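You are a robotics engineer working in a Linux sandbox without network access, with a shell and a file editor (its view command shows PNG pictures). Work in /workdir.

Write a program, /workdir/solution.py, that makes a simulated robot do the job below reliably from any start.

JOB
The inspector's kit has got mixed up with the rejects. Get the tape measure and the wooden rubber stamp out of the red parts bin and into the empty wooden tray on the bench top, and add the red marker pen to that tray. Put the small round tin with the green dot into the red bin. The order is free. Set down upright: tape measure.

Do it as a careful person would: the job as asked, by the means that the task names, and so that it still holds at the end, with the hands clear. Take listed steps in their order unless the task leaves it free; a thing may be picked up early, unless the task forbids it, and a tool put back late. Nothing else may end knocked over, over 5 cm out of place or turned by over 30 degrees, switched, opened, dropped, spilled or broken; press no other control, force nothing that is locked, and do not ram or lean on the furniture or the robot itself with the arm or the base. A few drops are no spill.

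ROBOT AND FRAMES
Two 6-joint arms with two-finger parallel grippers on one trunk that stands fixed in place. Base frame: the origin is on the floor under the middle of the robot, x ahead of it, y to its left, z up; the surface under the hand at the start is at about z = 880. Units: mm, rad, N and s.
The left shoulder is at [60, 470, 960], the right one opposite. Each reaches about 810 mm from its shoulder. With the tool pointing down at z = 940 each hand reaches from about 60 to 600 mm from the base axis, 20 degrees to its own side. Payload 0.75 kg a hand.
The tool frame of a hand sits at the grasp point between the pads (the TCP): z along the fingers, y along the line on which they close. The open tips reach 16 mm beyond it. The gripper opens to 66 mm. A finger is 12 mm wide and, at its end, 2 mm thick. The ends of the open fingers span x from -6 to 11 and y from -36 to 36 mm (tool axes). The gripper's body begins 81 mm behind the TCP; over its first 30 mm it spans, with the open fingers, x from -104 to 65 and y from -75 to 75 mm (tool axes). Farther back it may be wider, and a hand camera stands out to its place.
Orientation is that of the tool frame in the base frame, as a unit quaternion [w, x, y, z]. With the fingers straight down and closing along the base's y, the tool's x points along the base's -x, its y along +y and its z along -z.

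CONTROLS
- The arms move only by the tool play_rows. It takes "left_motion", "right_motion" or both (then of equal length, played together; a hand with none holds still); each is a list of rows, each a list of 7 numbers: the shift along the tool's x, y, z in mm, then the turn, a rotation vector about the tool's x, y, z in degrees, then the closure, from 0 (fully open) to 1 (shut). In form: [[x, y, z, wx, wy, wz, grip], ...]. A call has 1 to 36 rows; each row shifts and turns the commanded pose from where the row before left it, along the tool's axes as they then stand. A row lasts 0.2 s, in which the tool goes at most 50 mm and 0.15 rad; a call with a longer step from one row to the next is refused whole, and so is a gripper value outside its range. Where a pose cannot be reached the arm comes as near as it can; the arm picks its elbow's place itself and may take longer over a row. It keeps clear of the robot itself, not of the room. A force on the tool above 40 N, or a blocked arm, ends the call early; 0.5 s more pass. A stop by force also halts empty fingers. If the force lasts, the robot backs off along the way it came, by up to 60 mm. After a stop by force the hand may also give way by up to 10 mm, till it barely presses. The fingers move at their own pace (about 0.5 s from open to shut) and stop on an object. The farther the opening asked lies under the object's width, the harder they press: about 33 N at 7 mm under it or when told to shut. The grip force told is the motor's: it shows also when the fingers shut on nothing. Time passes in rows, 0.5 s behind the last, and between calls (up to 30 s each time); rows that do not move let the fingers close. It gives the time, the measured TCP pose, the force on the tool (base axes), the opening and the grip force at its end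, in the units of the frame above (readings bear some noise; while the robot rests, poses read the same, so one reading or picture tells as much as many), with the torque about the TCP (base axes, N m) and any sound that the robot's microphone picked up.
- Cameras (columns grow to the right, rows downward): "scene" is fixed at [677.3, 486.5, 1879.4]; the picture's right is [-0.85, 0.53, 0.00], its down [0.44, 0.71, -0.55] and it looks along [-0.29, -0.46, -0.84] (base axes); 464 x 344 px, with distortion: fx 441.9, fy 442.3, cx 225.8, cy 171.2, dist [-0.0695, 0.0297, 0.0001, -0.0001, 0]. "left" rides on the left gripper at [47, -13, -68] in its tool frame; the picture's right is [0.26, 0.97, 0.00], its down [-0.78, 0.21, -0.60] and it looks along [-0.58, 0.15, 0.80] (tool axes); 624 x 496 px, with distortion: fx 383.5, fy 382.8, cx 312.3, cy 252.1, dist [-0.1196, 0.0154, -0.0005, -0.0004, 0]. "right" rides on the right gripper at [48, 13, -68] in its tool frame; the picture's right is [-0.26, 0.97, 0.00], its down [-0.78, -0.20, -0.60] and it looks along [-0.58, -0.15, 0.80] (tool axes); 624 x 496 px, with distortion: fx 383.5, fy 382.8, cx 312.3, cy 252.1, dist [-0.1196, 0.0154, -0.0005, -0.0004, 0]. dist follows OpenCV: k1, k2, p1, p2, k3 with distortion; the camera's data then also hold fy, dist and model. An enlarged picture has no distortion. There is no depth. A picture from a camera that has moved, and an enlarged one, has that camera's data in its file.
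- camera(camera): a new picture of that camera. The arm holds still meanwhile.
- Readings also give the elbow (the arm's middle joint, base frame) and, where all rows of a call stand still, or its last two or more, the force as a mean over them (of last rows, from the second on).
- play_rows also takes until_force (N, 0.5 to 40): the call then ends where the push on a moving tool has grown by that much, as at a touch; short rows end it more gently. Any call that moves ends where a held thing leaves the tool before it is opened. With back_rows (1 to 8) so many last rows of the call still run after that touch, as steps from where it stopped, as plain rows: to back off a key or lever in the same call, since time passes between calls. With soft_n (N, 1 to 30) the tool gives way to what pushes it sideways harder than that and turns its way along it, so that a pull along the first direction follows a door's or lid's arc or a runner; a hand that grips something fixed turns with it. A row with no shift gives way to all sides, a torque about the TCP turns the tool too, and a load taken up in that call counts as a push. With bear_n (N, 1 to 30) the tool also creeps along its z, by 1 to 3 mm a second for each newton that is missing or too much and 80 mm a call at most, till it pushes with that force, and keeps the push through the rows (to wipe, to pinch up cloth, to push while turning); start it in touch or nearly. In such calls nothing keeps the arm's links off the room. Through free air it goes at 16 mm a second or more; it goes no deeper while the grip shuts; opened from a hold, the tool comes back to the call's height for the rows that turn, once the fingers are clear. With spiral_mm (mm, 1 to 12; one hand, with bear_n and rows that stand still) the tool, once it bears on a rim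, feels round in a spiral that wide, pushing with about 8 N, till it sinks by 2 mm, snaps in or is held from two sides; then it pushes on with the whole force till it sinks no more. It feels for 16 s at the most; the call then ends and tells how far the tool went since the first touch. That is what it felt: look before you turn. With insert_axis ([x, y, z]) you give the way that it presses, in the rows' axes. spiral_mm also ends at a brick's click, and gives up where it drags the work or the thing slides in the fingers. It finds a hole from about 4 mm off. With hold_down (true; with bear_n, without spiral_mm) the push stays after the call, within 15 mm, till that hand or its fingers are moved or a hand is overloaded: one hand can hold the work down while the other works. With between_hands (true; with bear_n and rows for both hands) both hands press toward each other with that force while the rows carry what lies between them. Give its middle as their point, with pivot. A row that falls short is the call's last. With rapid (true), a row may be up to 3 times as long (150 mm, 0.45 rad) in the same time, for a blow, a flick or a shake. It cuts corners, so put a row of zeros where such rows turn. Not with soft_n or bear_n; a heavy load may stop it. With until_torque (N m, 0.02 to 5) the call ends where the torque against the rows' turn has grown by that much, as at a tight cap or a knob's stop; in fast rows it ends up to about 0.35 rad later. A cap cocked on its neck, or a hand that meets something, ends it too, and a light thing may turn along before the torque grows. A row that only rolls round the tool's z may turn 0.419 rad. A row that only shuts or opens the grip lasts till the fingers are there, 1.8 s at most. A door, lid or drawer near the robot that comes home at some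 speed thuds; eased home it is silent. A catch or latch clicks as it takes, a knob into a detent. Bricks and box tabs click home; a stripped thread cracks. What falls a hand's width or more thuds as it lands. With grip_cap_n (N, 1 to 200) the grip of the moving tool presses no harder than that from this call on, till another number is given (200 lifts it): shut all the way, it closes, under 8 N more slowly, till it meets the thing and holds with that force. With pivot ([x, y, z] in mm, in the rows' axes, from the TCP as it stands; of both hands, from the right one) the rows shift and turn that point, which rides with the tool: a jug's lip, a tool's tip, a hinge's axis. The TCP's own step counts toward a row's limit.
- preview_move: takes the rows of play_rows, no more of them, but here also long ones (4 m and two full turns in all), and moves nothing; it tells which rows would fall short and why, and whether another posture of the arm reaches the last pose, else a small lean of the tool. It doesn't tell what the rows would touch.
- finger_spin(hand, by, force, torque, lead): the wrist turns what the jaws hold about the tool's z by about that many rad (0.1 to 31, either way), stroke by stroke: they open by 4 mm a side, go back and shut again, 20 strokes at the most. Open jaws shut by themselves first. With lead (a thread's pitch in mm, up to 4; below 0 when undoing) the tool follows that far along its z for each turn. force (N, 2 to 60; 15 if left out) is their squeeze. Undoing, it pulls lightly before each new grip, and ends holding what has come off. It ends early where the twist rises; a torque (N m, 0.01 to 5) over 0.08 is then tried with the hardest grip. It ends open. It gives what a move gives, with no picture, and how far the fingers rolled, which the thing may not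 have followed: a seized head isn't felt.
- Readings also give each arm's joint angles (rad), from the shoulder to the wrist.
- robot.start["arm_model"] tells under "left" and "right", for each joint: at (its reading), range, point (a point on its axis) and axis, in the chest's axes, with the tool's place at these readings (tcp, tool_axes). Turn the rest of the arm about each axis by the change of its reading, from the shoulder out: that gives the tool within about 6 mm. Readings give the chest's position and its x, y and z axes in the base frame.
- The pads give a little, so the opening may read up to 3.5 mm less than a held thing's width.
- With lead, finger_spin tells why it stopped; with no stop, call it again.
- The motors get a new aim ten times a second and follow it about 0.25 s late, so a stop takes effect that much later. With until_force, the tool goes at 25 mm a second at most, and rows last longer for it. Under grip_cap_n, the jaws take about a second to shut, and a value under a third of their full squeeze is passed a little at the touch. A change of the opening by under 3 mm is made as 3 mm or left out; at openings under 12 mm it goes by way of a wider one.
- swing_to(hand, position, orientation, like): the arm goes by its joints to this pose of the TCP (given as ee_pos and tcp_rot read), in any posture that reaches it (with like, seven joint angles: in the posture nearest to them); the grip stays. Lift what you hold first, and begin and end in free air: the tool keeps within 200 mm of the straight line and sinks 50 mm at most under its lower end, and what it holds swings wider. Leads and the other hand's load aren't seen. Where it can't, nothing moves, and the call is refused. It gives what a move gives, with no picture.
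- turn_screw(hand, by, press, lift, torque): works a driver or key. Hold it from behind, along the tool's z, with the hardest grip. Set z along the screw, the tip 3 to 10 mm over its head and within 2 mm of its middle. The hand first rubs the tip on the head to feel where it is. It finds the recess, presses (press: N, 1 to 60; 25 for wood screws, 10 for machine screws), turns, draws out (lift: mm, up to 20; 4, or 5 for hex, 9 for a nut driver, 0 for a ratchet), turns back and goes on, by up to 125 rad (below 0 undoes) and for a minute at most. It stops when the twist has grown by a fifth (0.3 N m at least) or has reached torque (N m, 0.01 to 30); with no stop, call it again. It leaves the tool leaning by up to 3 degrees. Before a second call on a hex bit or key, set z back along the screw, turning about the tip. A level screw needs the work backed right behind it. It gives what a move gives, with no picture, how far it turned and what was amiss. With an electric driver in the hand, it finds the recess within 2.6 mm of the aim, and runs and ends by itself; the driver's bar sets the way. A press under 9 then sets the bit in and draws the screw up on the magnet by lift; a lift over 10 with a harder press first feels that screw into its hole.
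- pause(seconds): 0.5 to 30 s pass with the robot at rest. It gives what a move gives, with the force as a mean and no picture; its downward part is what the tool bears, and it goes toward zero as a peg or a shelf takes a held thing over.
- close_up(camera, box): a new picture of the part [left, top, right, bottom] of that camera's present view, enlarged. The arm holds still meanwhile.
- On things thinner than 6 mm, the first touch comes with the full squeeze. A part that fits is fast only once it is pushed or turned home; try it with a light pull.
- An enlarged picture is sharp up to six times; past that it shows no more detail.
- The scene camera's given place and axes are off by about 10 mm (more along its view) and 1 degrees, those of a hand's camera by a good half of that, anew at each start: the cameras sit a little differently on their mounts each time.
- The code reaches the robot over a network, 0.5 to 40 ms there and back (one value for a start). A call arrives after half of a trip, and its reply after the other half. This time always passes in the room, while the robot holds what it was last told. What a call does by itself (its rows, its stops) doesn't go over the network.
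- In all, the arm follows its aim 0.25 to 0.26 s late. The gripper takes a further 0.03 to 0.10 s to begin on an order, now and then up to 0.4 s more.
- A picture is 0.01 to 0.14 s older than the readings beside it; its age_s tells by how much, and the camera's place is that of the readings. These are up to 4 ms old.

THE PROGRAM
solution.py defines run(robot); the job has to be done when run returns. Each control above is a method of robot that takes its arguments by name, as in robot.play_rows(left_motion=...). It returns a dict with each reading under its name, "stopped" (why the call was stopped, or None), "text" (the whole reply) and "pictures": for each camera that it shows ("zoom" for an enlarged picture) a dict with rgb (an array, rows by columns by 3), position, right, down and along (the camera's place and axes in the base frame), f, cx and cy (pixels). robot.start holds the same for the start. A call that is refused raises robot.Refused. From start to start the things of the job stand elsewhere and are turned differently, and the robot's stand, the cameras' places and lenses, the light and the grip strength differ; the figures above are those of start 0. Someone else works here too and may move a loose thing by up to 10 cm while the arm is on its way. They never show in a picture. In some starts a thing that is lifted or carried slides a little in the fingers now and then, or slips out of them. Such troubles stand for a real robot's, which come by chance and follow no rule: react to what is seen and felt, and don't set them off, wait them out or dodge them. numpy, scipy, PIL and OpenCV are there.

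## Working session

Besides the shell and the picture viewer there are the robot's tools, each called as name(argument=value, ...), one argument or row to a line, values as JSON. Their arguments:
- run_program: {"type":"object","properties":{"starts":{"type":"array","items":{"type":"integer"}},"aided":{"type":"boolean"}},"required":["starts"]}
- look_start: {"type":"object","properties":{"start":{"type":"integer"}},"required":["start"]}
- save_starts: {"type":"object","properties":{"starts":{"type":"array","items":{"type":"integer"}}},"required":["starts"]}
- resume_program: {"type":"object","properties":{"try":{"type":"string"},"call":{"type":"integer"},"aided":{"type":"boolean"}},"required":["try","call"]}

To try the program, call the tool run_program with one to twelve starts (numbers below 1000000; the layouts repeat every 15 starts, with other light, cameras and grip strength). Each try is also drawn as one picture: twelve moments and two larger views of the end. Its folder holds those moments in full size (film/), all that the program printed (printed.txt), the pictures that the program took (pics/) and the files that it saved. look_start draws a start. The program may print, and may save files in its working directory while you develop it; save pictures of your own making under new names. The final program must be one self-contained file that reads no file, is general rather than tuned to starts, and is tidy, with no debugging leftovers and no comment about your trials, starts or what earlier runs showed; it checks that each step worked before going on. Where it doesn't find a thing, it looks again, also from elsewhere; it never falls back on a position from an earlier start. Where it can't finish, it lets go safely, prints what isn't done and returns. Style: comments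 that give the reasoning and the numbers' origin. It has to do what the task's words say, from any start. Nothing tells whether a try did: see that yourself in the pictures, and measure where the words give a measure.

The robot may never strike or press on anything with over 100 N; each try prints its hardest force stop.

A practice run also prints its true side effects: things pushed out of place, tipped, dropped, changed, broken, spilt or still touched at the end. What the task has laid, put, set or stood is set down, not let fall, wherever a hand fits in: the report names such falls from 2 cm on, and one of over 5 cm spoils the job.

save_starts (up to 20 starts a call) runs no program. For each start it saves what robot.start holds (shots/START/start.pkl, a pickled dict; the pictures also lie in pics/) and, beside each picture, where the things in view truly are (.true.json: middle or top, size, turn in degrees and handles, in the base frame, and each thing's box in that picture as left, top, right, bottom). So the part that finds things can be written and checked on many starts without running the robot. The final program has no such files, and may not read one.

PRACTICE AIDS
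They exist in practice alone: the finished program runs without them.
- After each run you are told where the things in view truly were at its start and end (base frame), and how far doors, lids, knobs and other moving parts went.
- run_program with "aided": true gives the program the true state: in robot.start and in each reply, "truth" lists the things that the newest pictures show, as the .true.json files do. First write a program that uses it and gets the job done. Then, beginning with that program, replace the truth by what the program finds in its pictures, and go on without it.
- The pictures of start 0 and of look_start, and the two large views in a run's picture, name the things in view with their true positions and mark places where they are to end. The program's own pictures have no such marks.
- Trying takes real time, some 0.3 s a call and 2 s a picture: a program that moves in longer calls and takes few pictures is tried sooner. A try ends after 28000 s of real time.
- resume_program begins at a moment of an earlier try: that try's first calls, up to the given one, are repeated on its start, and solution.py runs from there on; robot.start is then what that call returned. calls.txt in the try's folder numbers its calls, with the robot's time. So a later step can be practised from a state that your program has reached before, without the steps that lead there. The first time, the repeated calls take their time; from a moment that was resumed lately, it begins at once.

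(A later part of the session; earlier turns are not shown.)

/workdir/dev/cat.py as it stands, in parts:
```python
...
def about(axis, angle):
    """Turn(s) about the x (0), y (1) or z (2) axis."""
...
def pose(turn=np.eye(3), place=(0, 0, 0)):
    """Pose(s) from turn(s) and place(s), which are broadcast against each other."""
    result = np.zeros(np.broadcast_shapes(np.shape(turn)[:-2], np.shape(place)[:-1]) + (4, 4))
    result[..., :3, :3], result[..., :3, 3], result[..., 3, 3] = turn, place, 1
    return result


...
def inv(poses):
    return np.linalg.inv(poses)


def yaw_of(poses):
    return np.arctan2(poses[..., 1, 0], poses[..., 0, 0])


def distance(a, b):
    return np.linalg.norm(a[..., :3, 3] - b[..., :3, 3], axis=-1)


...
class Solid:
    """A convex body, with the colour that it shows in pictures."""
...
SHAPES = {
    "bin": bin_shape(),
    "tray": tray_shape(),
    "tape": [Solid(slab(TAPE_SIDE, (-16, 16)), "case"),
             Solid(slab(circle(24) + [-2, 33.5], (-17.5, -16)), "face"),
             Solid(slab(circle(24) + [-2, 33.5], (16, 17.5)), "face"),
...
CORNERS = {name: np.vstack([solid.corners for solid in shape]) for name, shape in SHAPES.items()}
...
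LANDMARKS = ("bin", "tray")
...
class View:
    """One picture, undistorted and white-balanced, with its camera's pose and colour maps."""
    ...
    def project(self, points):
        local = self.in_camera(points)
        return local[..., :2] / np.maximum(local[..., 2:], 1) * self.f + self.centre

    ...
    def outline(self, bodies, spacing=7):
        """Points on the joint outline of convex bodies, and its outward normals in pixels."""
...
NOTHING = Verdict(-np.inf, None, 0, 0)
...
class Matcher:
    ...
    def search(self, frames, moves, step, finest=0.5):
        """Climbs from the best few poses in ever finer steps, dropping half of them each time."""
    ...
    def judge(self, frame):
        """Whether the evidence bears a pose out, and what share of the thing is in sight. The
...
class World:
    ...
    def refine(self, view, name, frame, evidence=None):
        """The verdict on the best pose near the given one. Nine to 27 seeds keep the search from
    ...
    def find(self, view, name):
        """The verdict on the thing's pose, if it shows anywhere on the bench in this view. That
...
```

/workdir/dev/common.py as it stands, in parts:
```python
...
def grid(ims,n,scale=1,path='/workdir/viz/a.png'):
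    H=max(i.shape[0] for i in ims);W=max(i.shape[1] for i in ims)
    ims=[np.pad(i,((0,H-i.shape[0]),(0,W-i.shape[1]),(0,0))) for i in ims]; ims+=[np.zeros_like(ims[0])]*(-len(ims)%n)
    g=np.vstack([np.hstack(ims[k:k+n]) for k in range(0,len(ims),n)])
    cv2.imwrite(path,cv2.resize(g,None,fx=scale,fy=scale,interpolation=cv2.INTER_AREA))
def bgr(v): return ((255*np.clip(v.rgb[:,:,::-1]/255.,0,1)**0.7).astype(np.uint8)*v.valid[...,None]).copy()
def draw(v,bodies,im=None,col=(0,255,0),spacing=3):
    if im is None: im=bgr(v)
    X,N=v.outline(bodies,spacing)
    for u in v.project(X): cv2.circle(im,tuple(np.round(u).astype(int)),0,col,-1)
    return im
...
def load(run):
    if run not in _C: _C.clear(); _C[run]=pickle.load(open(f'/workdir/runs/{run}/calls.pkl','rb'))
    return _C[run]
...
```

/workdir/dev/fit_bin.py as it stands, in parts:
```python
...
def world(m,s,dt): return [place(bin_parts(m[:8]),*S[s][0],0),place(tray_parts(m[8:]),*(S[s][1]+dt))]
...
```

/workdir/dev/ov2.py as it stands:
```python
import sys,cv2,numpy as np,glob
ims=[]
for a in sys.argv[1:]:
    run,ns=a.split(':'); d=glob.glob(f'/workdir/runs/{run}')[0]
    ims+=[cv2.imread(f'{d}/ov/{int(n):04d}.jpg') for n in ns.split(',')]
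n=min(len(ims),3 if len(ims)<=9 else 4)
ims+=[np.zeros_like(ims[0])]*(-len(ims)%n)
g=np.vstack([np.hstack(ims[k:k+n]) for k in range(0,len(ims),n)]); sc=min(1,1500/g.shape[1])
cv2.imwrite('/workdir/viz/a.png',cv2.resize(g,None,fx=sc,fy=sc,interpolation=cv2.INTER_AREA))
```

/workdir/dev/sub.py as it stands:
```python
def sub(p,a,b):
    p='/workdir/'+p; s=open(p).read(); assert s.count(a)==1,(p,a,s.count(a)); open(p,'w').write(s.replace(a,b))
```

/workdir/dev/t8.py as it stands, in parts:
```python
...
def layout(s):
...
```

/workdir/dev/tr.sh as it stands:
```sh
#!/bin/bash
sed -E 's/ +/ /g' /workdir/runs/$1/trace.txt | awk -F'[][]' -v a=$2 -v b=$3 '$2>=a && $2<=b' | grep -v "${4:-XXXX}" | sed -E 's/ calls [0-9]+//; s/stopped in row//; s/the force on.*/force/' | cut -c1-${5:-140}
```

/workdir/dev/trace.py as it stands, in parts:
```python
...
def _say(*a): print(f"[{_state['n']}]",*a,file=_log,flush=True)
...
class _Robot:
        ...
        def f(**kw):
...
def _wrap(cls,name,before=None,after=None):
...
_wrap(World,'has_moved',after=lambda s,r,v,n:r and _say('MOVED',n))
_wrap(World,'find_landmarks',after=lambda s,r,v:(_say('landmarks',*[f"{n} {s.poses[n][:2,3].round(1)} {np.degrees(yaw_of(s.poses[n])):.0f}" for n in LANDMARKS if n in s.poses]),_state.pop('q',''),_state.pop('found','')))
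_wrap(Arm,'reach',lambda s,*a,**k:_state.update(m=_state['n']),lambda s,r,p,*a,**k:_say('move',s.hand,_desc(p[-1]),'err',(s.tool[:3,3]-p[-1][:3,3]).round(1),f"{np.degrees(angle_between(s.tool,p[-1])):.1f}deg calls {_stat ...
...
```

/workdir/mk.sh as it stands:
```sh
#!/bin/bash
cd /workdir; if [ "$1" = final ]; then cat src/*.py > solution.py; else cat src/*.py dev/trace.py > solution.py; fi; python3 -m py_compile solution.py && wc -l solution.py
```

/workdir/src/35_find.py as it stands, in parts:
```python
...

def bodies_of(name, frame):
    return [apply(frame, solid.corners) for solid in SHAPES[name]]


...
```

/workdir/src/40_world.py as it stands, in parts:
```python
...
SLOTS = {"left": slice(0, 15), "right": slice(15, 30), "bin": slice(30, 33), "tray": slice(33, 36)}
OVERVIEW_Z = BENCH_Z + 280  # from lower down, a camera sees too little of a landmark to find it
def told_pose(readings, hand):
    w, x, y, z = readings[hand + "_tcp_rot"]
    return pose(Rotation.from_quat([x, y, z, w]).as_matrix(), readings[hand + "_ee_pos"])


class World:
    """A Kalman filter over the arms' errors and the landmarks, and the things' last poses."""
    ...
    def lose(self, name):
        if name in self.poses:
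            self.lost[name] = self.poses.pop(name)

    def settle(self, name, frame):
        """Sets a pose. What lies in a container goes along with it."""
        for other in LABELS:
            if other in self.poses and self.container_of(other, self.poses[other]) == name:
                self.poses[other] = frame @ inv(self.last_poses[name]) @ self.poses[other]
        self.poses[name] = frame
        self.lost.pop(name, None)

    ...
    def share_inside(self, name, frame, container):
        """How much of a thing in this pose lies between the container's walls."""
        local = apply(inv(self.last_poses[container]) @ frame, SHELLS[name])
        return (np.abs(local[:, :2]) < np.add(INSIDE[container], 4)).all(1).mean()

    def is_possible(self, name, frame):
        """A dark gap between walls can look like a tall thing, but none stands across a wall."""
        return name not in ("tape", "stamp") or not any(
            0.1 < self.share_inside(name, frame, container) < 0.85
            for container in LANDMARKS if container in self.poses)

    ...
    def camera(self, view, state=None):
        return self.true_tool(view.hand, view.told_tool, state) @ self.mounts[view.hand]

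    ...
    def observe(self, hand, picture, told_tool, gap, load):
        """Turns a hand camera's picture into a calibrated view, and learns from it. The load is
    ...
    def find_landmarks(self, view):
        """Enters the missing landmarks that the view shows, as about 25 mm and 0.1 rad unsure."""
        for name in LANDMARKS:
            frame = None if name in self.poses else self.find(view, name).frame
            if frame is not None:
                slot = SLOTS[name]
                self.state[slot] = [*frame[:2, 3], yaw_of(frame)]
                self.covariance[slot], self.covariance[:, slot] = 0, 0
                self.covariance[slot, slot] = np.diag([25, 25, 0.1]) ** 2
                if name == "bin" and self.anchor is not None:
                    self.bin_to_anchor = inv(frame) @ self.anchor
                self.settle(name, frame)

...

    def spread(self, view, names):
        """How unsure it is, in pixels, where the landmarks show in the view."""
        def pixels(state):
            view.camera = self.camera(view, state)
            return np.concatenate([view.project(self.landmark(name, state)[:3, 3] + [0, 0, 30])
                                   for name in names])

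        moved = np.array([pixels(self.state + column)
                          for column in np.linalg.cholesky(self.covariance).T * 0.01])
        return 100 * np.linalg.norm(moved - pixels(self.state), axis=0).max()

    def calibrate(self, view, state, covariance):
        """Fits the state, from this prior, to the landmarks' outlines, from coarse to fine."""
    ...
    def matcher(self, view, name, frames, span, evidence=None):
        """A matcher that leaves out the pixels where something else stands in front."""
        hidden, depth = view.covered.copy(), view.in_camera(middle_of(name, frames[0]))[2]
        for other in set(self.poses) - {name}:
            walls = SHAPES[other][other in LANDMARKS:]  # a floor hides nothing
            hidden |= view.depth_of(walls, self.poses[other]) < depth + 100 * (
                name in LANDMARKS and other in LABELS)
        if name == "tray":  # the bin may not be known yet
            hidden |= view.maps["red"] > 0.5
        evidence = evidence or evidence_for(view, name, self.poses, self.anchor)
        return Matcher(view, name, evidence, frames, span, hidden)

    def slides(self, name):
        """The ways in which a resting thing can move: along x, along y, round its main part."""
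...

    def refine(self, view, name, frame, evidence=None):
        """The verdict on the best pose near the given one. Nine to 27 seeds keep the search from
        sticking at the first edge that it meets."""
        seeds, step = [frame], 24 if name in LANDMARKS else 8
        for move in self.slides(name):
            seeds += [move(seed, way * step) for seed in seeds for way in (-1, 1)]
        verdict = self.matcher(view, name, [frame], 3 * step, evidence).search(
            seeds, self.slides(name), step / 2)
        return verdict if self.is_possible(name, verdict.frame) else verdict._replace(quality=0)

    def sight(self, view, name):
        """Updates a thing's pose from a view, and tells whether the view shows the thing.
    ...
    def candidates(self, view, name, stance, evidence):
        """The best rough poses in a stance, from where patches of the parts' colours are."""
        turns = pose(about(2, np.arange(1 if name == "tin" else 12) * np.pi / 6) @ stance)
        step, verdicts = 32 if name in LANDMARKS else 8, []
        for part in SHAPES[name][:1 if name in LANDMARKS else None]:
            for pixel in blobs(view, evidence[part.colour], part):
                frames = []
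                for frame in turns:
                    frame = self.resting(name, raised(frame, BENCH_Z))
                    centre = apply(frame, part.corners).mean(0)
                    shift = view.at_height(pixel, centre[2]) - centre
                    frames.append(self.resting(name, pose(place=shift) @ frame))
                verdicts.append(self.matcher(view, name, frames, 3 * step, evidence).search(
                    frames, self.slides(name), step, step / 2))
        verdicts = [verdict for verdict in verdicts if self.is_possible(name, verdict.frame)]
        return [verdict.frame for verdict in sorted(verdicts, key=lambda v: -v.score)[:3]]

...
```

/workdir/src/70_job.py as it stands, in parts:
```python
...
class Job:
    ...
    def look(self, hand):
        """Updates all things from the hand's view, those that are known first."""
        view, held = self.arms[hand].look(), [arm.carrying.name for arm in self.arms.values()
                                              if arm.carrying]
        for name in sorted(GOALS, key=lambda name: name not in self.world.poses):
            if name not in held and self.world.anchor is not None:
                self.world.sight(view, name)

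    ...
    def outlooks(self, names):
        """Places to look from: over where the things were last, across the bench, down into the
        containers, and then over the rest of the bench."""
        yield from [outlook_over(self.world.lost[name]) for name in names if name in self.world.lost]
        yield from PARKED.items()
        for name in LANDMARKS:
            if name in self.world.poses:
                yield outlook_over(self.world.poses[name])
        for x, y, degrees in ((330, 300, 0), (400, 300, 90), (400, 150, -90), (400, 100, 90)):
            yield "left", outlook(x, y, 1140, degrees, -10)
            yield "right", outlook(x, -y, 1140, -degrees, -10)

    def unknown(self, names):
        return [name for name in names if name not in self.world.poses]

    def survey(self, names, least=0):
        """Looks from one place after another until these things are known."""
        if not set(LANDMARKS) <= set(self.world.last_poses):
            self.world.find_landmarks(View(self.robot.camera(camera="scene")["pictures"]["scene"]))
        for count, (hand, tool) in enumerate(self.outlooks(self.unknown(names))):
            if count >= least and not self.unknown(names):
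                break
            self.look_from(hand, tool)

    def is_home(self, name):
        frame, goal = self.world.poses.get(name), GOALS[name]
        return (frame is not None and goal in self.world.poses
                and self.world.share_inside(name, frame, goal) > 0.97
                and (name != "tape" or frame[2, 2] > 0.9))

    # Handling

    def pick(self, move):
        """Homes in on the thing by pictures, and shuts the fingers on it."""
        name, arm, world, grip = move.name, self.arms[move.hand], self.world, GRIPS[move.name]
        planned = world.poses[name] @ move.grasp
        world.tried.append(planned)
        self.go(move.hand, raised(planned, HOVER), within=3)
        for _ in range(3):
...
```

```bash
cd /workdir; dev/tr.sh 016_start4 40 125 "move\|opening\|held-model" 130
```

```text
[43] look right [ 408.2 -129.6 942.8] yaw-171 lean19 side-0 gap 15.8 n=64 med=0.16 bin [423.5 67.9] -180 tray [ 413.6 -114.3] 9
[49] touch right err [-2.1 -0. 5.2] 0.4deg
[53] look right [ 403.4 -133.2 973.5] yaw-171 lean21 side1 gap 65.7 n=124 med=0.09 bin [423.1 67.8] 180 tray [ 413.2 -114.1] 9
[53] sight pen [ 406.6 -131.7 898. ] -173 tilt 0 q2.58 s0.29 
[53] === PICK stamp left cost 57 z58 spot [402.3 -83.4 889. ]
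[59] look left [ 466. 65.7 1005.1] yaw-165 lean-25 side0 gap 66.0 n=13 med=0.06 bin [423.3 67.2] 180 tray [ 413.3 -114.4] 9
[59] sight stamp [470.8 66.7 923. ] 90 tilt 0 q1.80 s1.00 
[64] look left [463.2 65.1 951. ] yaw-164 lean-25 side-0 gap 49.9 n=0 med=0.00 bin [423.3 67.2] 180 tray [ 413.3 -114.4] 9
[64] sight stamp [470.8 65.7 923. ] 91 tilt 0 q1.61 s0.97 
[65] TRUTH stamp [465.0, 71.0, 923.0] -90.0 0 884.0
[66] === PUT left
[71] TRUTH stamp [401.0, -80.0, 976.0] 174.0 4 934.0
[71] look left [ 402.8 -76.1 1004.6] yaw99 lean-30 side-2 gap 25.9 n=126 med=0.23 bin [423.3 67.4] 180 tray [ 413.4 -114.1] 9
[71] sight pen [ 404.5 -131. 898. ] -172 tilt 0 q2.57 s0.34 
[81] TRUTH pen [399.0, -126.0, 898.0] -171.0 0 889.0
[81] TRUTH tray [408.0, -110.0, 893.0] 99.0 0 880.0
[81] touch left err [1.5 1.2 1.4] 2.6deg
[85] look left [ 400.8 -74.5 1019.4] yaw99 lean-30 side-2 gap 66.0 n=214 med=0.18 bin [423.3 67.2] 180 tray [ 413.2 -113.9] 9
[85] sight pen [ 404.8 -130.7 898. ] -172 tilt 0 q2.55 s1.00 
[85] sight stamp [404.4 -80.2 928. ] -3 tilt 0 q1.52 s1.00 
[88] look left [ 307.9 85.1 1137. ] yaw0 lean-0 side-1 gap 66.0 n=153 med=0.53 bin [425.5 66.2] 180 tray [ 413.8 -114.6] 9
[88] sight pen [ 403.9 -131.4 898. ] -172 tilt 0 q2.59 s0.73 
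[88] sight tape [386. 66.6 917.5] -87 tilt 0 q1.67 s1.00 
[88] sight tin [349. 315.5 887. ] 0 tilt 0 q1.96 s1.00 
[90] look left [ 304.7 84.9 1135.7] yaw-0 lean-0 side0 gap 66.0 n=154 med=0.53 bin [425.8 66. ] 180 tray [ 413.9 -114.6] 9
[90] sight pen [ 403.5 -132. 898. ] -173 tilt 0 q2.55 s0.71 
[90] sight tape [385.7 66.9 917.5] -88 tilt 0 q1.68 s1.00 
[90] sight tin [349. 314.5 887. ] 0 tilt 0 q1.96 s1.00 
[92] look left [ 305.2 85.2 1133.9] yaw-0 lean0 side0 gap 66.0 n=154 med=0.58 bin [426. 66.] 180 tray [ 413.9 -114.6] 9
[92] sight pen [ 403.4 -131.4 898. ] -172 tilt 0 q2.64 s0.71 
[92] sight tape [385.9 66.9 917.5] -89 tilt 0 q1.70 s1.00 
[92] sight tin [349. 315. 887.] 0 tilt 0 q1.97 s1.00 
[94] look left [ 305.3 85.8 1135.3] yaw0 lean-0 side-1 gap 66.0 n=155 med=0.48 bin [426.2 66. ] 180 tray [ 413.8 -114.6] 9
[94] sight pen [ 402.9 -131.6 898. ] -172 tilt 0 q2.60 s0.73 
[94] sight tape [386.1 66.9 917.5] -89 tilt 0 q1.73 s1.00 
[94] sight tin [349. 316. 887.] 0 tilt 0 q1.98 s1.00 
[94] === PICK tin left cost 6 z8 spot [468.1 41.7 884. ]
[98] look left [349.1 313.9 955. ] yaw-120 lean15 side0 gap 66.0 n=60 med=0.30 bin [427.2 65.9] 179 tray [ 414.2 -114.7] 9
[98] sight tin [352.5 313.5 887. ] 0 tilt 0 q1.72 s0.98 
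[102] look left [351.6 312. 900.5] yaw-120 lean15 side0 gap 66.0 n=55 med=0.40 bin [427.3 65.9] 179 tray [ 414.3 -114.7] 9
[102] missing tin
[103] TRUTH tin [341.0, 317.0, 887.0] 132.0 0 880.0
[104] === PUT left
[108] TRUTH tape [381.0, 70.0, 917.0] -90.0 1 884.0
[108] TRUTH bin [421.0, 70.0, 942.0] -90.0 0 880.0
[109] look left [468.2 39.8 938.2] yaw-91 lean15 side0 gap 49.6 n=0 med=0.00 bin [427.3 65.9] 179 tray [ 414.3 -114.7] 9
[110] TRUTH tape [383.0, 70.0, 919.0] -91.0 0 885.0
[110] TRUTH bin [423.0, 70.0, 943.0] -91.0 1 880.0
[111] TRUTH tape [383.0, 70.0, 919.0] -91.0 0 886.0
[111] TRUTH bin [423.0, 70.0, 944.0] -91.0 1 880.0
[112] TRUTH tape [383.0, 70.0, 920.0] -91.0 1 887.0
[112] TRUTH bin [424.0, 69.0, 945.0] -91.0 1 880.0
[114] TRUTH tape [383.0, 70.0, 918.0] -91.0 0 884.0
[114] TRUTH bin [423.0, 70.0, 943.0] -91.0 0 880.0
[114] touch left err [ 4.1 -2.4 32.6] 3.7deg
[115] TRUTH tape [383.0, 70.0, 917.0] -91.0 1 884.0
[115] TRUTH tin [466.0, 44.0, 891.0] 160.0 0 884.0
[115] TRUTH bin [423.0, 70.0, 942.0] -91.0 0 880.0
[118] look left [473.9 40.3 993.1] yaw-92 lean17 side3 gap 65.7 n=53 med=0.30 bin [427.2 65.7] 179 tray [ 414.2 -114.7] 9
[118] sight tin [473.4 41.7 891. ] 29 tilt 0 q1.47 s0.66 
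[121] look left [ 346.8 86.7 1140.5] yaw-0 lean4 side-5 gap 65.7 n=115 med=0.49 bin [427.1 65.6] 179 tray [ 414.2 -114.5] 9
[121] sight pen [ 402.7 -131.7 898. ] -171 tilt 0 q2.43 s0.42 
[121] sight stamp [405.5 -80.8 928. ] -12 tilt 0 q0.83 s1.00 
[121] sight tape [389. 66.3 917.5] -89 tilt 0 q1.79 s1.00 
[121] sight tin [472.2 39.9 891. ] 29 tilt 0 q1.73 s1.00 
```

```bash
cd /workdir; PYTHONPATH=dev python3 - <<'E'
from sub import sub
sub('src/40_world.py','''        turns = pose(about(2, np.arange(1 if name == "tin" else 12) * np.pi / 6) @ stance)
''','''        turns = pose(about(2, np.radians(YAWS.get(name, range(0, 360, 30)))) @ stance)
''')
sub('src/35_find.py','''

def bodies_of(''','''# The turns to search, where not all are: a parts bin has its open front toward the worker.
YAWS = {"bin": range(-60, 61, 30), "tray": range(0, 180, 30), "tin": [0]}


def bodies_of(''')
E
./mk.sh; ls shots | wc -l; cd dev; cat > e8.py <<'E'
"""first fit of the landmarks in the scene picture, over all saved starts and recorded runs"""
from common import *
import json
from multiprocessing import Pool
cv2.setNumThreads(1)
from t8 import layout
def one(s):
    st=pickle.load(open(f'/workdir/shots/{s}/start.pkl','rb')); w=World(); T=layout(s%15).poses
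    w.find_landmarks(View(st['pictures']['scene'])); o=[]
    for n in LANDMARKS:
        if n not in w.poses: o.append(f'NO {n}'); continue
        P=360 if n=='bin' else 180
        o.append(f"{n} {distance(w.poses[n],T[n]):.0f}mm {(np.degrees(yaw_of(w.poses[n])-yaw_of(T[n]))+P/2)%P-P/2:.0f}")
    return f'{s}: '+' '.join(o)
if __name__=='__main__':
    with Pool(2) as P: print(' | '.join(P.map(one,sorted(int(d.split('/')[-1]) for d in glob.glob('/workdir/shots/*')))))
E
OMP_NUM_THREADS=1 python3 e8.py; python3 ov2.py 016_start4:98,102 016_start37:69 016_start38:45,57,58 2>&1 | tail -1; grep -n "SETBACK\|===" ../runs/016_start38/trace.txt | cut -c1-100
```

```text
1709 solution.py
15
0: bin 3mm 1 tray 24mm -1 | 1: bin 12mm 0 tray 7mm -0 | 2: bin 29mm 0 tray 10mm -3 | 3: bin 12mm 0 tray 15mm 0 | 4: NO bin tray 18mm -0 | 5: bin 10mm -3 tray 8mm 0 | 6: bin 9mm 1 tray 7mm 0 | 7: NO bin tray 25mm 0 | 8: bin 10mm 0 tray 12mm 0 | 9: bin 13mm 1 tray 12mm 1 | 10: bin 15mm -1 tray 13mm -1 | 11: bin 18mm 1 tray 13mm -3 | 12: bin 13mm 1 tray 10mm 0 | 13: bin 10mm 1 tray 20mm 2 | 14: bin 20mm 1 tray 30mm 0
ValueError: all the input arrays must have same number of dimensions, but the array at index 0 has 1 dimension(s) and the array at index 1 has 3 dimension(s)
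37:[19] === PICK pen right cost 1 z8 spot [427.7 -99.2 889. ]
51:[28] === PUT right
74:[43] === PICK tape left cost 7 z39 spot [385.2 274.5 880. ]
93:[59] === PUT left
96:[60] SETBACK reach the tape measure slipped out of the fingers
107:[66] === PICK tape left cost 15 z39 spot [370.5 289.7 880. ]
121:[79] === PUT left
147:[97] === PICK tape left cost 30 z35 spot [488.7 -49.7 889. ]
161:[106] === PUT left
187:[125] === PICK stamp left cost 17 z52 spot [403.9 -43.7 889. ]
202:[136] === PUT left
231:[155] === PICK tin left cost 3 z8 spot [425.3 100.5 884. ]
246:[165] === PUT left
283:[189] === END
```

save_starts(
  starts=[100,101,102,103,104,105,106,107,108,109,110,111,112,113,114,115,116,117,118,119],
)

```text
shots/100: start.pkl, pics/000_scene.true.json, pics/000_right.true.json, pics/000_left.true.json
shots/101: start.pkl, pics/000_scene.true.json, pics/000_right.true.json, pics/000_left.true.json
shots/102: start.pkl, pics/000_scene.true.json, pics/000_right.true.json, pics/000_left.true.json
shots/103: start.pkl, pics/000_scene.true.json, pics/000_right.true.json, pics/000_left.true.json
shots/104: start.pkl, pics/000_scene.true.json, pics/000_right.true.json, pics/000_left.true.json
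shots/105: start.pkl, pics/000_scene.true.json, pics/000_right.true.json, pics/000_left.true.json
shots/106: start.pkl, pics/000_scene.true.json, pics/000_right.true.json, pics/000_left.true.json
shots/107: start.pkl, pics/000_scene.true.json, pics/000_right.true.json, pics/000_left.true.json
shots/108: start.pkl, pics/000_scene.true.json, pics/000_right.true.json, pics/000_left.true.json
shots/109: start.pkl, pics/000_scene.true.json, pics/000_right.true.json, pics/000_left.true.json
shots/110: start.pkl, pics/000_scene.true.json, pics/000_right.true.json, pics/000_left.true.json
shots/111: start.pkl, pics/000_scene.true.json, pics/000_right.true.json, pics/000_left.true.json
shots/112: start.pkl, pics/000_scene.true.json, pics/000_right.true.json, pics/000_left.true.json
shots/113: start.pkl, pics/000_scene.true.json, pics/000_right.true.json, pics/000_left.true.json
shots/114: start.pkl, pics/000_scene.true.json, pics/000_right.true.json, pics/000_left.true.json
shots/115: start.pkl, pics/000_scene.true.json, pics/000_right.true.json, pics/000_left.true.json
shots/116: start.pkl, pics/000_scene.true.json, pics/000_right.true.json, pics/000_left.true.json
shots/117: start.pkl, pics/000_scene.true.json, pics/000_right.true.json, pics/000_left.true.json
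shots/118: start.pkl, pics/000_scene.true.json, pics/000_right.true.json, pics/000_left.true.json
shots/119: start.pkl, pics/000_scene.true.json, pics/000_right.true.json, pics/000_left.true.json
```

```bash
cd /workdir/dev; OMP_NUM_THREADS=1 python3 e8.py | tr '|' '\n' | awk '/NO/ || $3+0>30 || $4^2>16' | paste -sd'|'; cat > t31.py <<'E'
from common import *
from t8 import layout
ims=[]
for s in (4,7,10):
    st=pickle.load(open(f'/workdir/shots/{s}/start.pkl','rb')); w=World(); T=layout(s%15).poses; v=View(st['pictures']['scene'])
    w.find(v,'bin'); print(s,w.best.score,w.best.quality,w.best.share,w.best.frame[:2,3],np.degrees(yaw_of(w.best.frame)))
    r=w.refine(v,'bin',T['bin']); print('  true',r.score,r.quality,r.share,r.frame[:2,3],np.degrees(yaw_of(r.frame)))
    im=draw(v,bodies_of('bin',w.best.frame),spacing=2); c=v.project(T['bin'][:3,3]+[0,0,60]).astype(int)
    ims+=[im[max(c[1]-70,0):c[1]+70,c[0]-90:c[0]+90],(np.dstack([v.maps['red']]*3)*255).astype(np.uint8)[max(c[1]-70,0):c[1]+70,c[0]-90:c[0]+90]]
grid(ims[::2]+ims[1::2],3,2.5)
E
python3 t31.py
```

```text
 4: NO bin tray 18mm -0 | 7: NO bin tray 25mm 0 | 100: bin 68mm 90 NO tray | 102: bin 83mm -15 tray 628mm -87 | 105: bin 31mm -2 tray 24mm 1 | 108: NO bin tray 511mm 85 | 109: bin 34mm -5 tray 34mm 5 
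4 0.6415599339086313 0.8975522213903805 0.9998722860791827 [418.5  51. ] 91.92193430014586
  true 0.6750086286500154 1.267151575092614 0.9998642595357676 [414.  76.] -1.2277667038517641
7 0.49397588217286686 0.9415086688228775 0.99987262769074 [458.5 150. ] -179.47423523855187
  true 0.5980004753373502 1.3484993586747263 0.9998717455431576 [394.5 170. ] -9.822133630814113
10 0.8631504367710314 1.670730287260067 0.9998546300334351 [421.   85.2] -0.738226891532955
  true 0.8494082771967622 1.6792880563611252 0.9998587371097613 [420.8  85. ] -1.2277667038517641
```

View /workdir/viz/a.png

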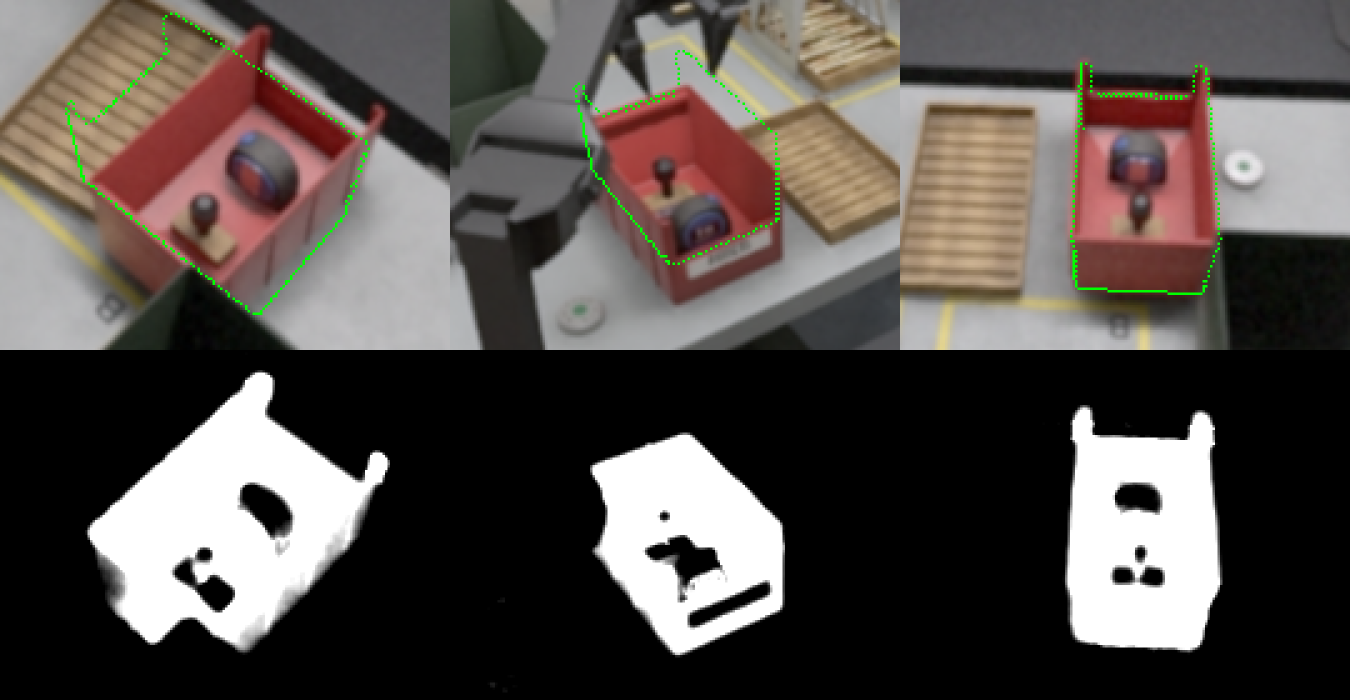

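```bash
cd /workdir; PYTHONPATH=dev python3 - <<'E'
from sub import sub
sub('src/40_world.py','''        """A dark gap between walls can look like a tall thing, but none stands across a wall."""
        return name not in''','''        """Rules out look-alikes: the bin turned round, the filled trays among the equipment, and
        a dark gap between walls, as no tall thing stands across a wall."""
        if name == "bin":
            return frame[0, 0] > 0.4
        if name == "tray":
            return self.anchor is not None and (inv(self.anchor) @ frame)[0, 3] < 120
        return name not in''')
sub('src/40_world.py','''        step, verdicts = 32 if name in LANDMARKS else 8, []
        for part in SHAPES[name][:1 if name in LANDMARKS else None]:
''','''        parts, step, verdicts = SHAPES[name], 8, []
        if name in LANDMARKS:
            parts, step = [Solid(CORNERS[name], parts[0].colour)], 20
        for part in parts:
''')
sub('src/40_world.py','''                verdicts.append(self.matcher(view, name, frames, 3 * step, evidence).search(
''','''                if name in LANDMARKS:  # they are often partly hidden, which shifts their patch
                    frames = [seed for frame in frames for seed in self.around(name, frame, 30)]
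                verdicts.append(self.matcher(view, name, frames, 3 * step, evidence).search(
''')
sub('src/40_world.py','''    def refine(self, view, name, frame, evidence=None):
        """The verdict on the best pose near the given one. Nine to 27 seeds keep the search from
        sticking at the first edge that it meets."""
        seeds, step = [frame], 24 if name in LANDMARKS else 8
        for move in self.slides(name):
            seeds += [move(seed, way * step) for seed in seeds for way in (-1, 1)]
        verdict = self.matcher(view, name, [frame], 3 * step, evidence).search(
            seeds, self.slides(name), step / 2)
''','''    def around(self, name, frame, step):
        """The pose and its neighbours, which keep a search from sticking at the first edge."""
        frames = [frame]
        for move in self.slides(name):
            frames += [move(frame, way * step) for frame in frames for way in (-1, 1)]
        return frames

    def refine(self, view, name, frame, evidence=None):
        """The verdict on the best pose near the given one."""
        step = 16 if name in LANDMARKS else 8
        verdict = self.matcher(view, name, [frame], 3 * step, evidence).search(
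            self.around(name, frame, step), self.slides(name), step / 2)
''')
sub('src/40_world.py','''                if name == "bin" and self.anchor is not None:
''','''                if name == "bin" and self.tried:  # before the work, it is a better first sight
''')
E
cd dev; time OMP_NUM_THREADS=1 python3 e8.py | tr '|' '\n' | awk '/NO/ || $3+0>30 || $4^2>16 || $6+0>30' | paste -sd'|'
cat > e9.py <<'E'
"""replay the opening looks of recorded runs with a fresh world: with the scene picture or without"""
from common import *
from multiprocessing import Pool
cv2.setNumThreads(1)
from t8 import layout
def one(d):
    C=pickle.load(open(d+'/calls.pkl','rb')); s=int(d.split('start')[-1]); T=layout(s%15).poses; out=[]; bad=False
    for scene in MODES:
        w=World(); o=[]; k=0; rd=C[0][2]
        if scene: w.find_landmarks(View(rd['pictures']['scene']))
        for kind,kw,r in C[1:]:
            if kind=='play_rows': rd=r
            if kind=='camera' and kw['camera']!='scene':
                h=kw['camera']; w.observe(h,r['pictures'][h],told_pose(rd,h),rd[h+'_finger_gap'],[]); k+=1
                o.append(''.join(n[0] for n in LANDMARKS if n in w.poses) or '-')
                if k==4: break
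        if all(n in w.poses for n in LANDMARKS):
            rel=np.linalg.norm((inv(w.poses['bin'])@w.poses['tray'])[:2,3]-(inv(T['bin'])@T['tray'])[:2,3]); e=distance(w.poses['bin'],T['bin']); a=np.degrees(yaw_of(w.poses['bin']))
            o.append(f'{e:.0f}mm {a:.0f}deg rel{rel:.1f}'); bad|=e>12 or abs(a)>2.5 or rel>3
        else: bad=True
        out.append(' '.join(o))
    return d.split('/')[-1],bad,out
MODES=eval(sys.argv[2]) if len(sys.argv)>2 else (0,1)
if __name__=='__main__':
    D=sorted(glob.glob('/workdir/runs/'+sys.argv[1]))
    with Pool(2) as P: R=P.map(one,D,1)
    from collections import Counter
    print(len(R),Counter(' '.join(o[0].split()[:4]) for _,_,o in R))
    for n,bad,o in R:
        if bad: print(n,' || '.join(o))
E
time OMP_NUM_THREADS=1 python3 e9.py '01[2-6]*'
```

```text
 7: bin 22mm -8 tray 24mm 0 | 9: bin 12mm 1 tray 40mm 0 | 100: bin 25mm -2 NO tray | 102: bin 81mm -15 NO tray | 103: bin 34mm 1 tray 34mm 1 | 104: bin 34mm -52 tray 900mm 67 | 105: bin 31mm -2 tray 23mm 1 | 108: NO bin NO tray | 109: bin 33mm -3 tray 27mm -0 | 115: NO bin NO tray 
34 Counter({'b bt bt bt': 34})
013_start34 b bt bt bt 5mm -1deg rel3.2 || b bt bt bt 5mm -1deg rel3.2
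015_start4 b bt bt bt 5mm -0deg rel3.3 || bt bt bt bt 6mm -0deg rel1.0
016_start37 b bt bt bt 4mm 1deg rel73.7 || bt bt bt bt 5mm 1deg rel0.9
016_start4 b bt bt bt 5mm -0deg rel3.0 || bt bt bt bt 6mm -0deg rel1.1
real	0m15.235s
user	0m26.771s
sys	0m0.340s

real	1m26.673s
user	2m44.520s
sys	0m3.358s
```

```bash
cd /workdir/dev; cat > t32.py <<'E'
from common import *
from t8 import layout
d='/workdir/runs/'+sys.argv[1]; C=pickle.load(open(d+'/calls.pkl','rb')); w=World(); rd=C[0][2]; ims=[]
for kind,kw,r in C[1:]:
    if kind=='play_rows': rd=r
    if kind=='camera' and kw['camera']!='scene':
        h=kw['camera']; w.best=NOTHING; v=w.observe(h,r['pictures'][h],told_pose(rd,h),rd[h+'_finger_gap'],[]); im=bgr(v)
        for n in w.poses:
            draw(v,bodies_of(n,w.poses[n]),im); m=w.matcher(v,n,[w.poses[n]],0); j=m.judge(w.poses[n]); print(len(ims),n,w.poses[n][:2,3],np.degrees(yaw_of(w.poses[n])).round(),np.array([j.score,j.quality,j.share]))
        if w.best.frame is not None: draw(v,bodies_of('tray',w.best.frame),im,(255,0,255)); print('  best',w.best.score,w.best.quality,w.best.share)
        ims.append(im)
        if len(ims)==4: break
grid(ims,2,0.9)
E
python3 t32.py 016_start37
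```

```text
0 bin [411.5 164.5] -1.0 [1.  1.9 1. ]
1 bin [418.1 171.8] -0.0 [1. 2. 1.]
1 tray [469.1  26.9] 89.0 [0.5 1.7 0.8]
  best 0.6234144541453324 1.7832922464065386 0.6400125142117231
2 bin [415.6 170.2] 0.0 [0.8 1.7 0.9]
2 tray [467.9  26.4] 90.0 [0.1 1.9 0.3]
3 bin [416.  171.4] 1.0 [0.2 1.6 0.2]
3 tray [467.9  25.7] 90.0 [0.3 1.1 0.8]
```

View /workdir/viz/a.png

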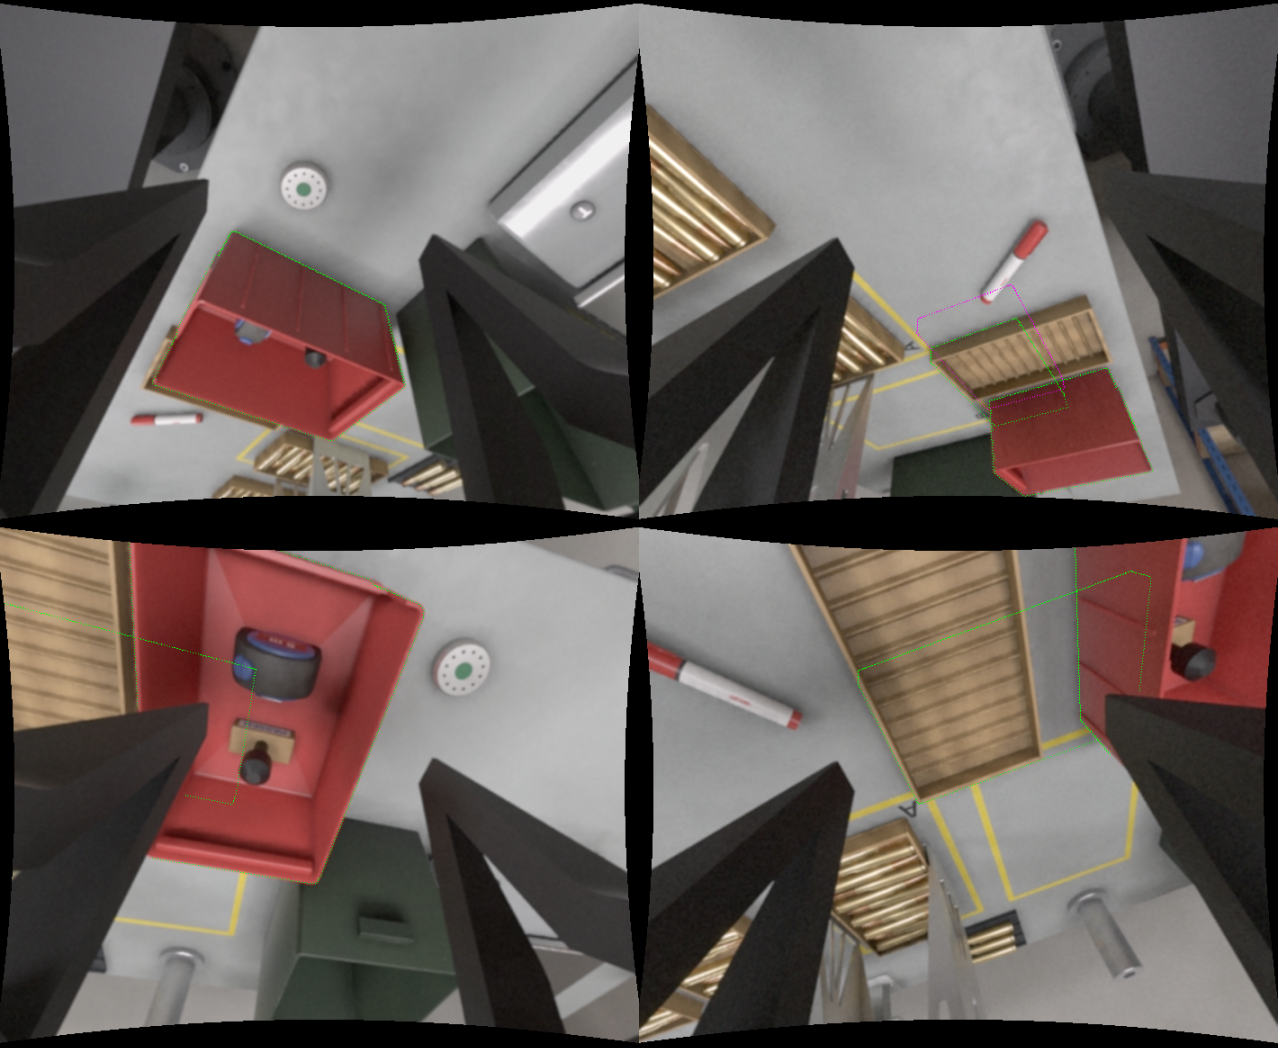

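```bash
cd /workdir; PYTHONPATH=dev python3 - <<'E'
from sub import sub
s=open('/workdir/src/40_world.py').read()
a=s.index('        for name in LANDMARKS:\n            if name in self.poses and self.has_moved'); b=s.index('    def spread(self')
s=s[:a]+'''        for name in LANDMARKS:
            if name in self.poses and self.has_moved(view, name):
                self.lose(name)
                self.calibrate(view, *prior)
        for name in LANDMARKS:
            if name not in self.poses and view.camera[2, 3] > OVERVIEW_Z:
                self.enter_landmark(view, name)
        return view

    def enter_landmark(self, view, name):
        """Finds a landmark, enters it as about 25 mm and 0.1 rad unsure, and fits its outline."""
        frame, slot = self.find(view, name).frame, SLOTS[name]
        if frame is not None:
            self.state[slot] = [*frame[:2, 3], yaw_of(frame)]
            self.covariance[slot], self.covariance[:, slot] = 0, 0
            self.covariance[slot, slot] = np.diag([25, 25, 0.1]) ** 2
            if name == "bin" and self.tried:  # before the work, it is only a better first sight
                self.bin_to_anchor = inv(frame) @ self.anchor
            self.settle(name, frame)
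            self.calibrate(view, self.state, self.covariance)

    def has_moved(self, view, name):
        """Whether the landmark fits its place badly, and another one better. In its place it
        scores 0.6 to 1.1 times the share of it that is in sight."""
        known = self.poses[name]
        matcher = self.matcher(view, name, [known], 110)
        there = matcher.judge(known)
        if there.share < 0.35 or there.score > 0.45 * there.share:
            return False
        nearby = matcher.search([known], self.slides(name), 24, 6)
        return max(nearby.score, self.find(view, name).score) > there.score + 0.15

'''+s[b:]
open('/workdir/src/40_world.py','w').write(s)
sub('src/40_world.py','''            return self.anchor is not None and (inv(self.anchor) @ frame)[0, 3] < 120
''','''            return ("bin" in self.poses and (inv(self.anchor) @ frame)[0, 3] < 120
                    and self.share_inside(name, frame, "bin") < 0.1)
''')
sub('src/40_world.py','''        """Rules out look-alikes: the bin turned round, the filled trays among the equipment, and
        a dark gap between walls, as no tall thing stands across a wall."""''','''        """Rules out look-alikes: the bin turned round, a tray among the equipment or in the bin,
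        and a dark gap between walls, as no tall thing stands across a wall."""''')
sub('src/40_world.py','''        if name == "tray":  # the bin may not be known yet
            hidden |= view.maps["red"] > 0.5
''','')
sub('src/70_job.py','''        if not set(LANDMARKS) <= set(self.world.last_poses):
            self.world.find_landmarks(View(self.robot.camera(camera="scene")["pictures"]["scene"]))
''','')
sub('dev/trace.py','''_wrap(World,'find_landmarks',after=lambda s,r,v:(_say('landmarks',''','''_wrap(World,'enter_landmark',after=lambda s,r,v,nm:(_say('landmarks',''')
sub('dev/e9.py','''        if scene: w.find_landmarks(View(rd['pictures']['scene']))
''','')
E
./mk.sh; cd dev; time OMP_NUM_THREADS=1 python3 e9.py '01[0-6]*' '(0,)'
```

```text
1718 solution.pymultiprocessing.pool.RemoteTraceback: 
"""
Traceback (most recent call last):
  File "/workdir/dev/e9.py", line 7, in one
    C=pickle.load(open(d+'/calls.pkl','rb')); s=int(d.split('start')[-1]); T=layout(s%15).poses; out=[]; bad=False
                  ~~~~^^^^^^^^^^^^^^^^^^^^^
FileNotFoundError: [Errno 2] No such file or directory: '/workdir/runs/011_start10/calls.pkl'
"""

The above exception was the direct cause of the following exception:

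Traceback (most recent call last):
  File "/workdir/dev/e9.py", line 25, in <module>
    with Pool(2) as P: R=P.map(one,D,1)
                         ~~~~~^^^^^^^^^
FileNotFoundError: [Errno 2] No such file or directory: '/workdir/runs/011_start10/calls.pkl'

real	0m56.451s
user	1m46.785s
sys	0m1.864s
```

```bash
cd /workdir; PYTHONPATH=dev python3 - <<'E'
from sub import sub
sub('src/70_job.py','''            if name not in held and self.world.anchor is not None:
''','''            if name not in held and not self.unknown(LANDMARKS):
''')
sub('dev/e9.py',"sorted(glob.glob('/workdir/runs/'+sys.argv[1]))","[f[:-10] for f in sorted(glob.glob('/workdir/runs/'+sys.argv[1]+'/calls.pkl'))]")
E
./mk.sh; cd dev; time OMP_NUM_THREADS=1 python3 e9.py '01[0-6]*' '(0,)';  python3 ov2.py 016_start4:98,102,109 016_start38:59,66,79 2>&1 | tail -1; ls ../runs/016_start38/ov | head -20 | paste -sd' '
```

```text
1718 solution.py
40 Counter({'b bt bt bt': 40})
010_start0 b bt bt bt 6mm 1deg rel8.4
010_start2 b bt bt bt 4mm 1deg rel3.8
012_start20 b bt bt bt 4mm 0deg rel5.3
013_start30 b bt bt bt 6mm 1deg rel4.6
013_start34 b bt bt bt 6mm -1deg rel3.4
013_start35 b bt bt bt 4mm -0deg rel5.5
016_start11 b bt bt bt 1mm 0deg rel3.1
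ValueError: all the input arrays must have same number of dimensions, but the array at index 0 has 1 dimension(s) and the array at index 1 has 3 dimension(s)
0006.jpg 0009.jpg 0014.jpg 0019.jpg 0022.jpg 0026.jpg 0032.jpg 0043.jpg 0049.jpg 0051.jpg 0057.jpg 0066.jpg 0069.jpg 0077.jpg 0083.jpg 0097.jpg 0100.jpg 0104.jpg 0112.jpg 0125.jpg
real	0m58.763s
user	1m51.923s
sys	0m1.877s
```

```bash
cd /workdir; PYTHONPATH=dev python3 - <<'E'
from sub import sub
sub('src/40_world.py','''                self.enter_landmark(view, name)
''','''                self.enter_landmark(view, name, *prior)
''')
sub('src/40_world.py','''    def enter_landmark(self, view, name):
        """Finds a landmark, enters it as about 25 mm and 0.1 rad unsure, and fits its outline."""
''','''    def enter_landmark(self, view, name, state, covariance):
        """Finds a landmark, enters it in the prior as 25 mm and 0.1 rad unsure, and fits anew."""
''')
sub('src/40_world.py','''            self.state[slot] = [*frame[:2, 3], yaw_of(frame)]
            self.covariance[slot], self.covariance[:, slot] = 0, 0
            self.covariance[slot, slot] = np.diag([25, 25, 0.1]) ** 2
''','''            state[slot] = [*frame[:2, 3], yaw_of(frame)]
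            covariance[slot], covariance[:, slot] = 0, 0
            covariance[slot, slot] = np.diag([25, 25, 0.1]) ** 2
''')
sub('src/40_world.py','''            self.calibrate(view, self.state, self.covariance)

    def has''','''            self.calibrate(view, state, covariance)

    def has''')
sub('dev/trace.py','lambda s,r,v,nm:','lambda s,r,v,nm,*a:')
sub('dev/e9.py',"    from collections import Counter\n","    from collections import Counter\n    print(np.percentile([float(o[0].split('rel')[-1]) for _,_,o in R if 'rel' in o[0]],(50,80,95)))\n")
E
./mk.sh; cd dev; time OMP_NUM_THREADS=1 python3 e9.py '01[0-6]*' '(0,)';  python3 ov2.py 016_start4:98,102,109 016_start38:57,66,77 2>&1 | tail -1
```

```text
1718 solution.py
[1.3 2.2 3. ]
40 Counter({'b bt bt bt': 40})
010_start2 b bt bt bt 2mm 1deg rel3.8
013_start34 b bt bt bt 6mm -1deg rel3.2
real	0m55.249s
user	1m44.788s
sys	0m1.844s
```

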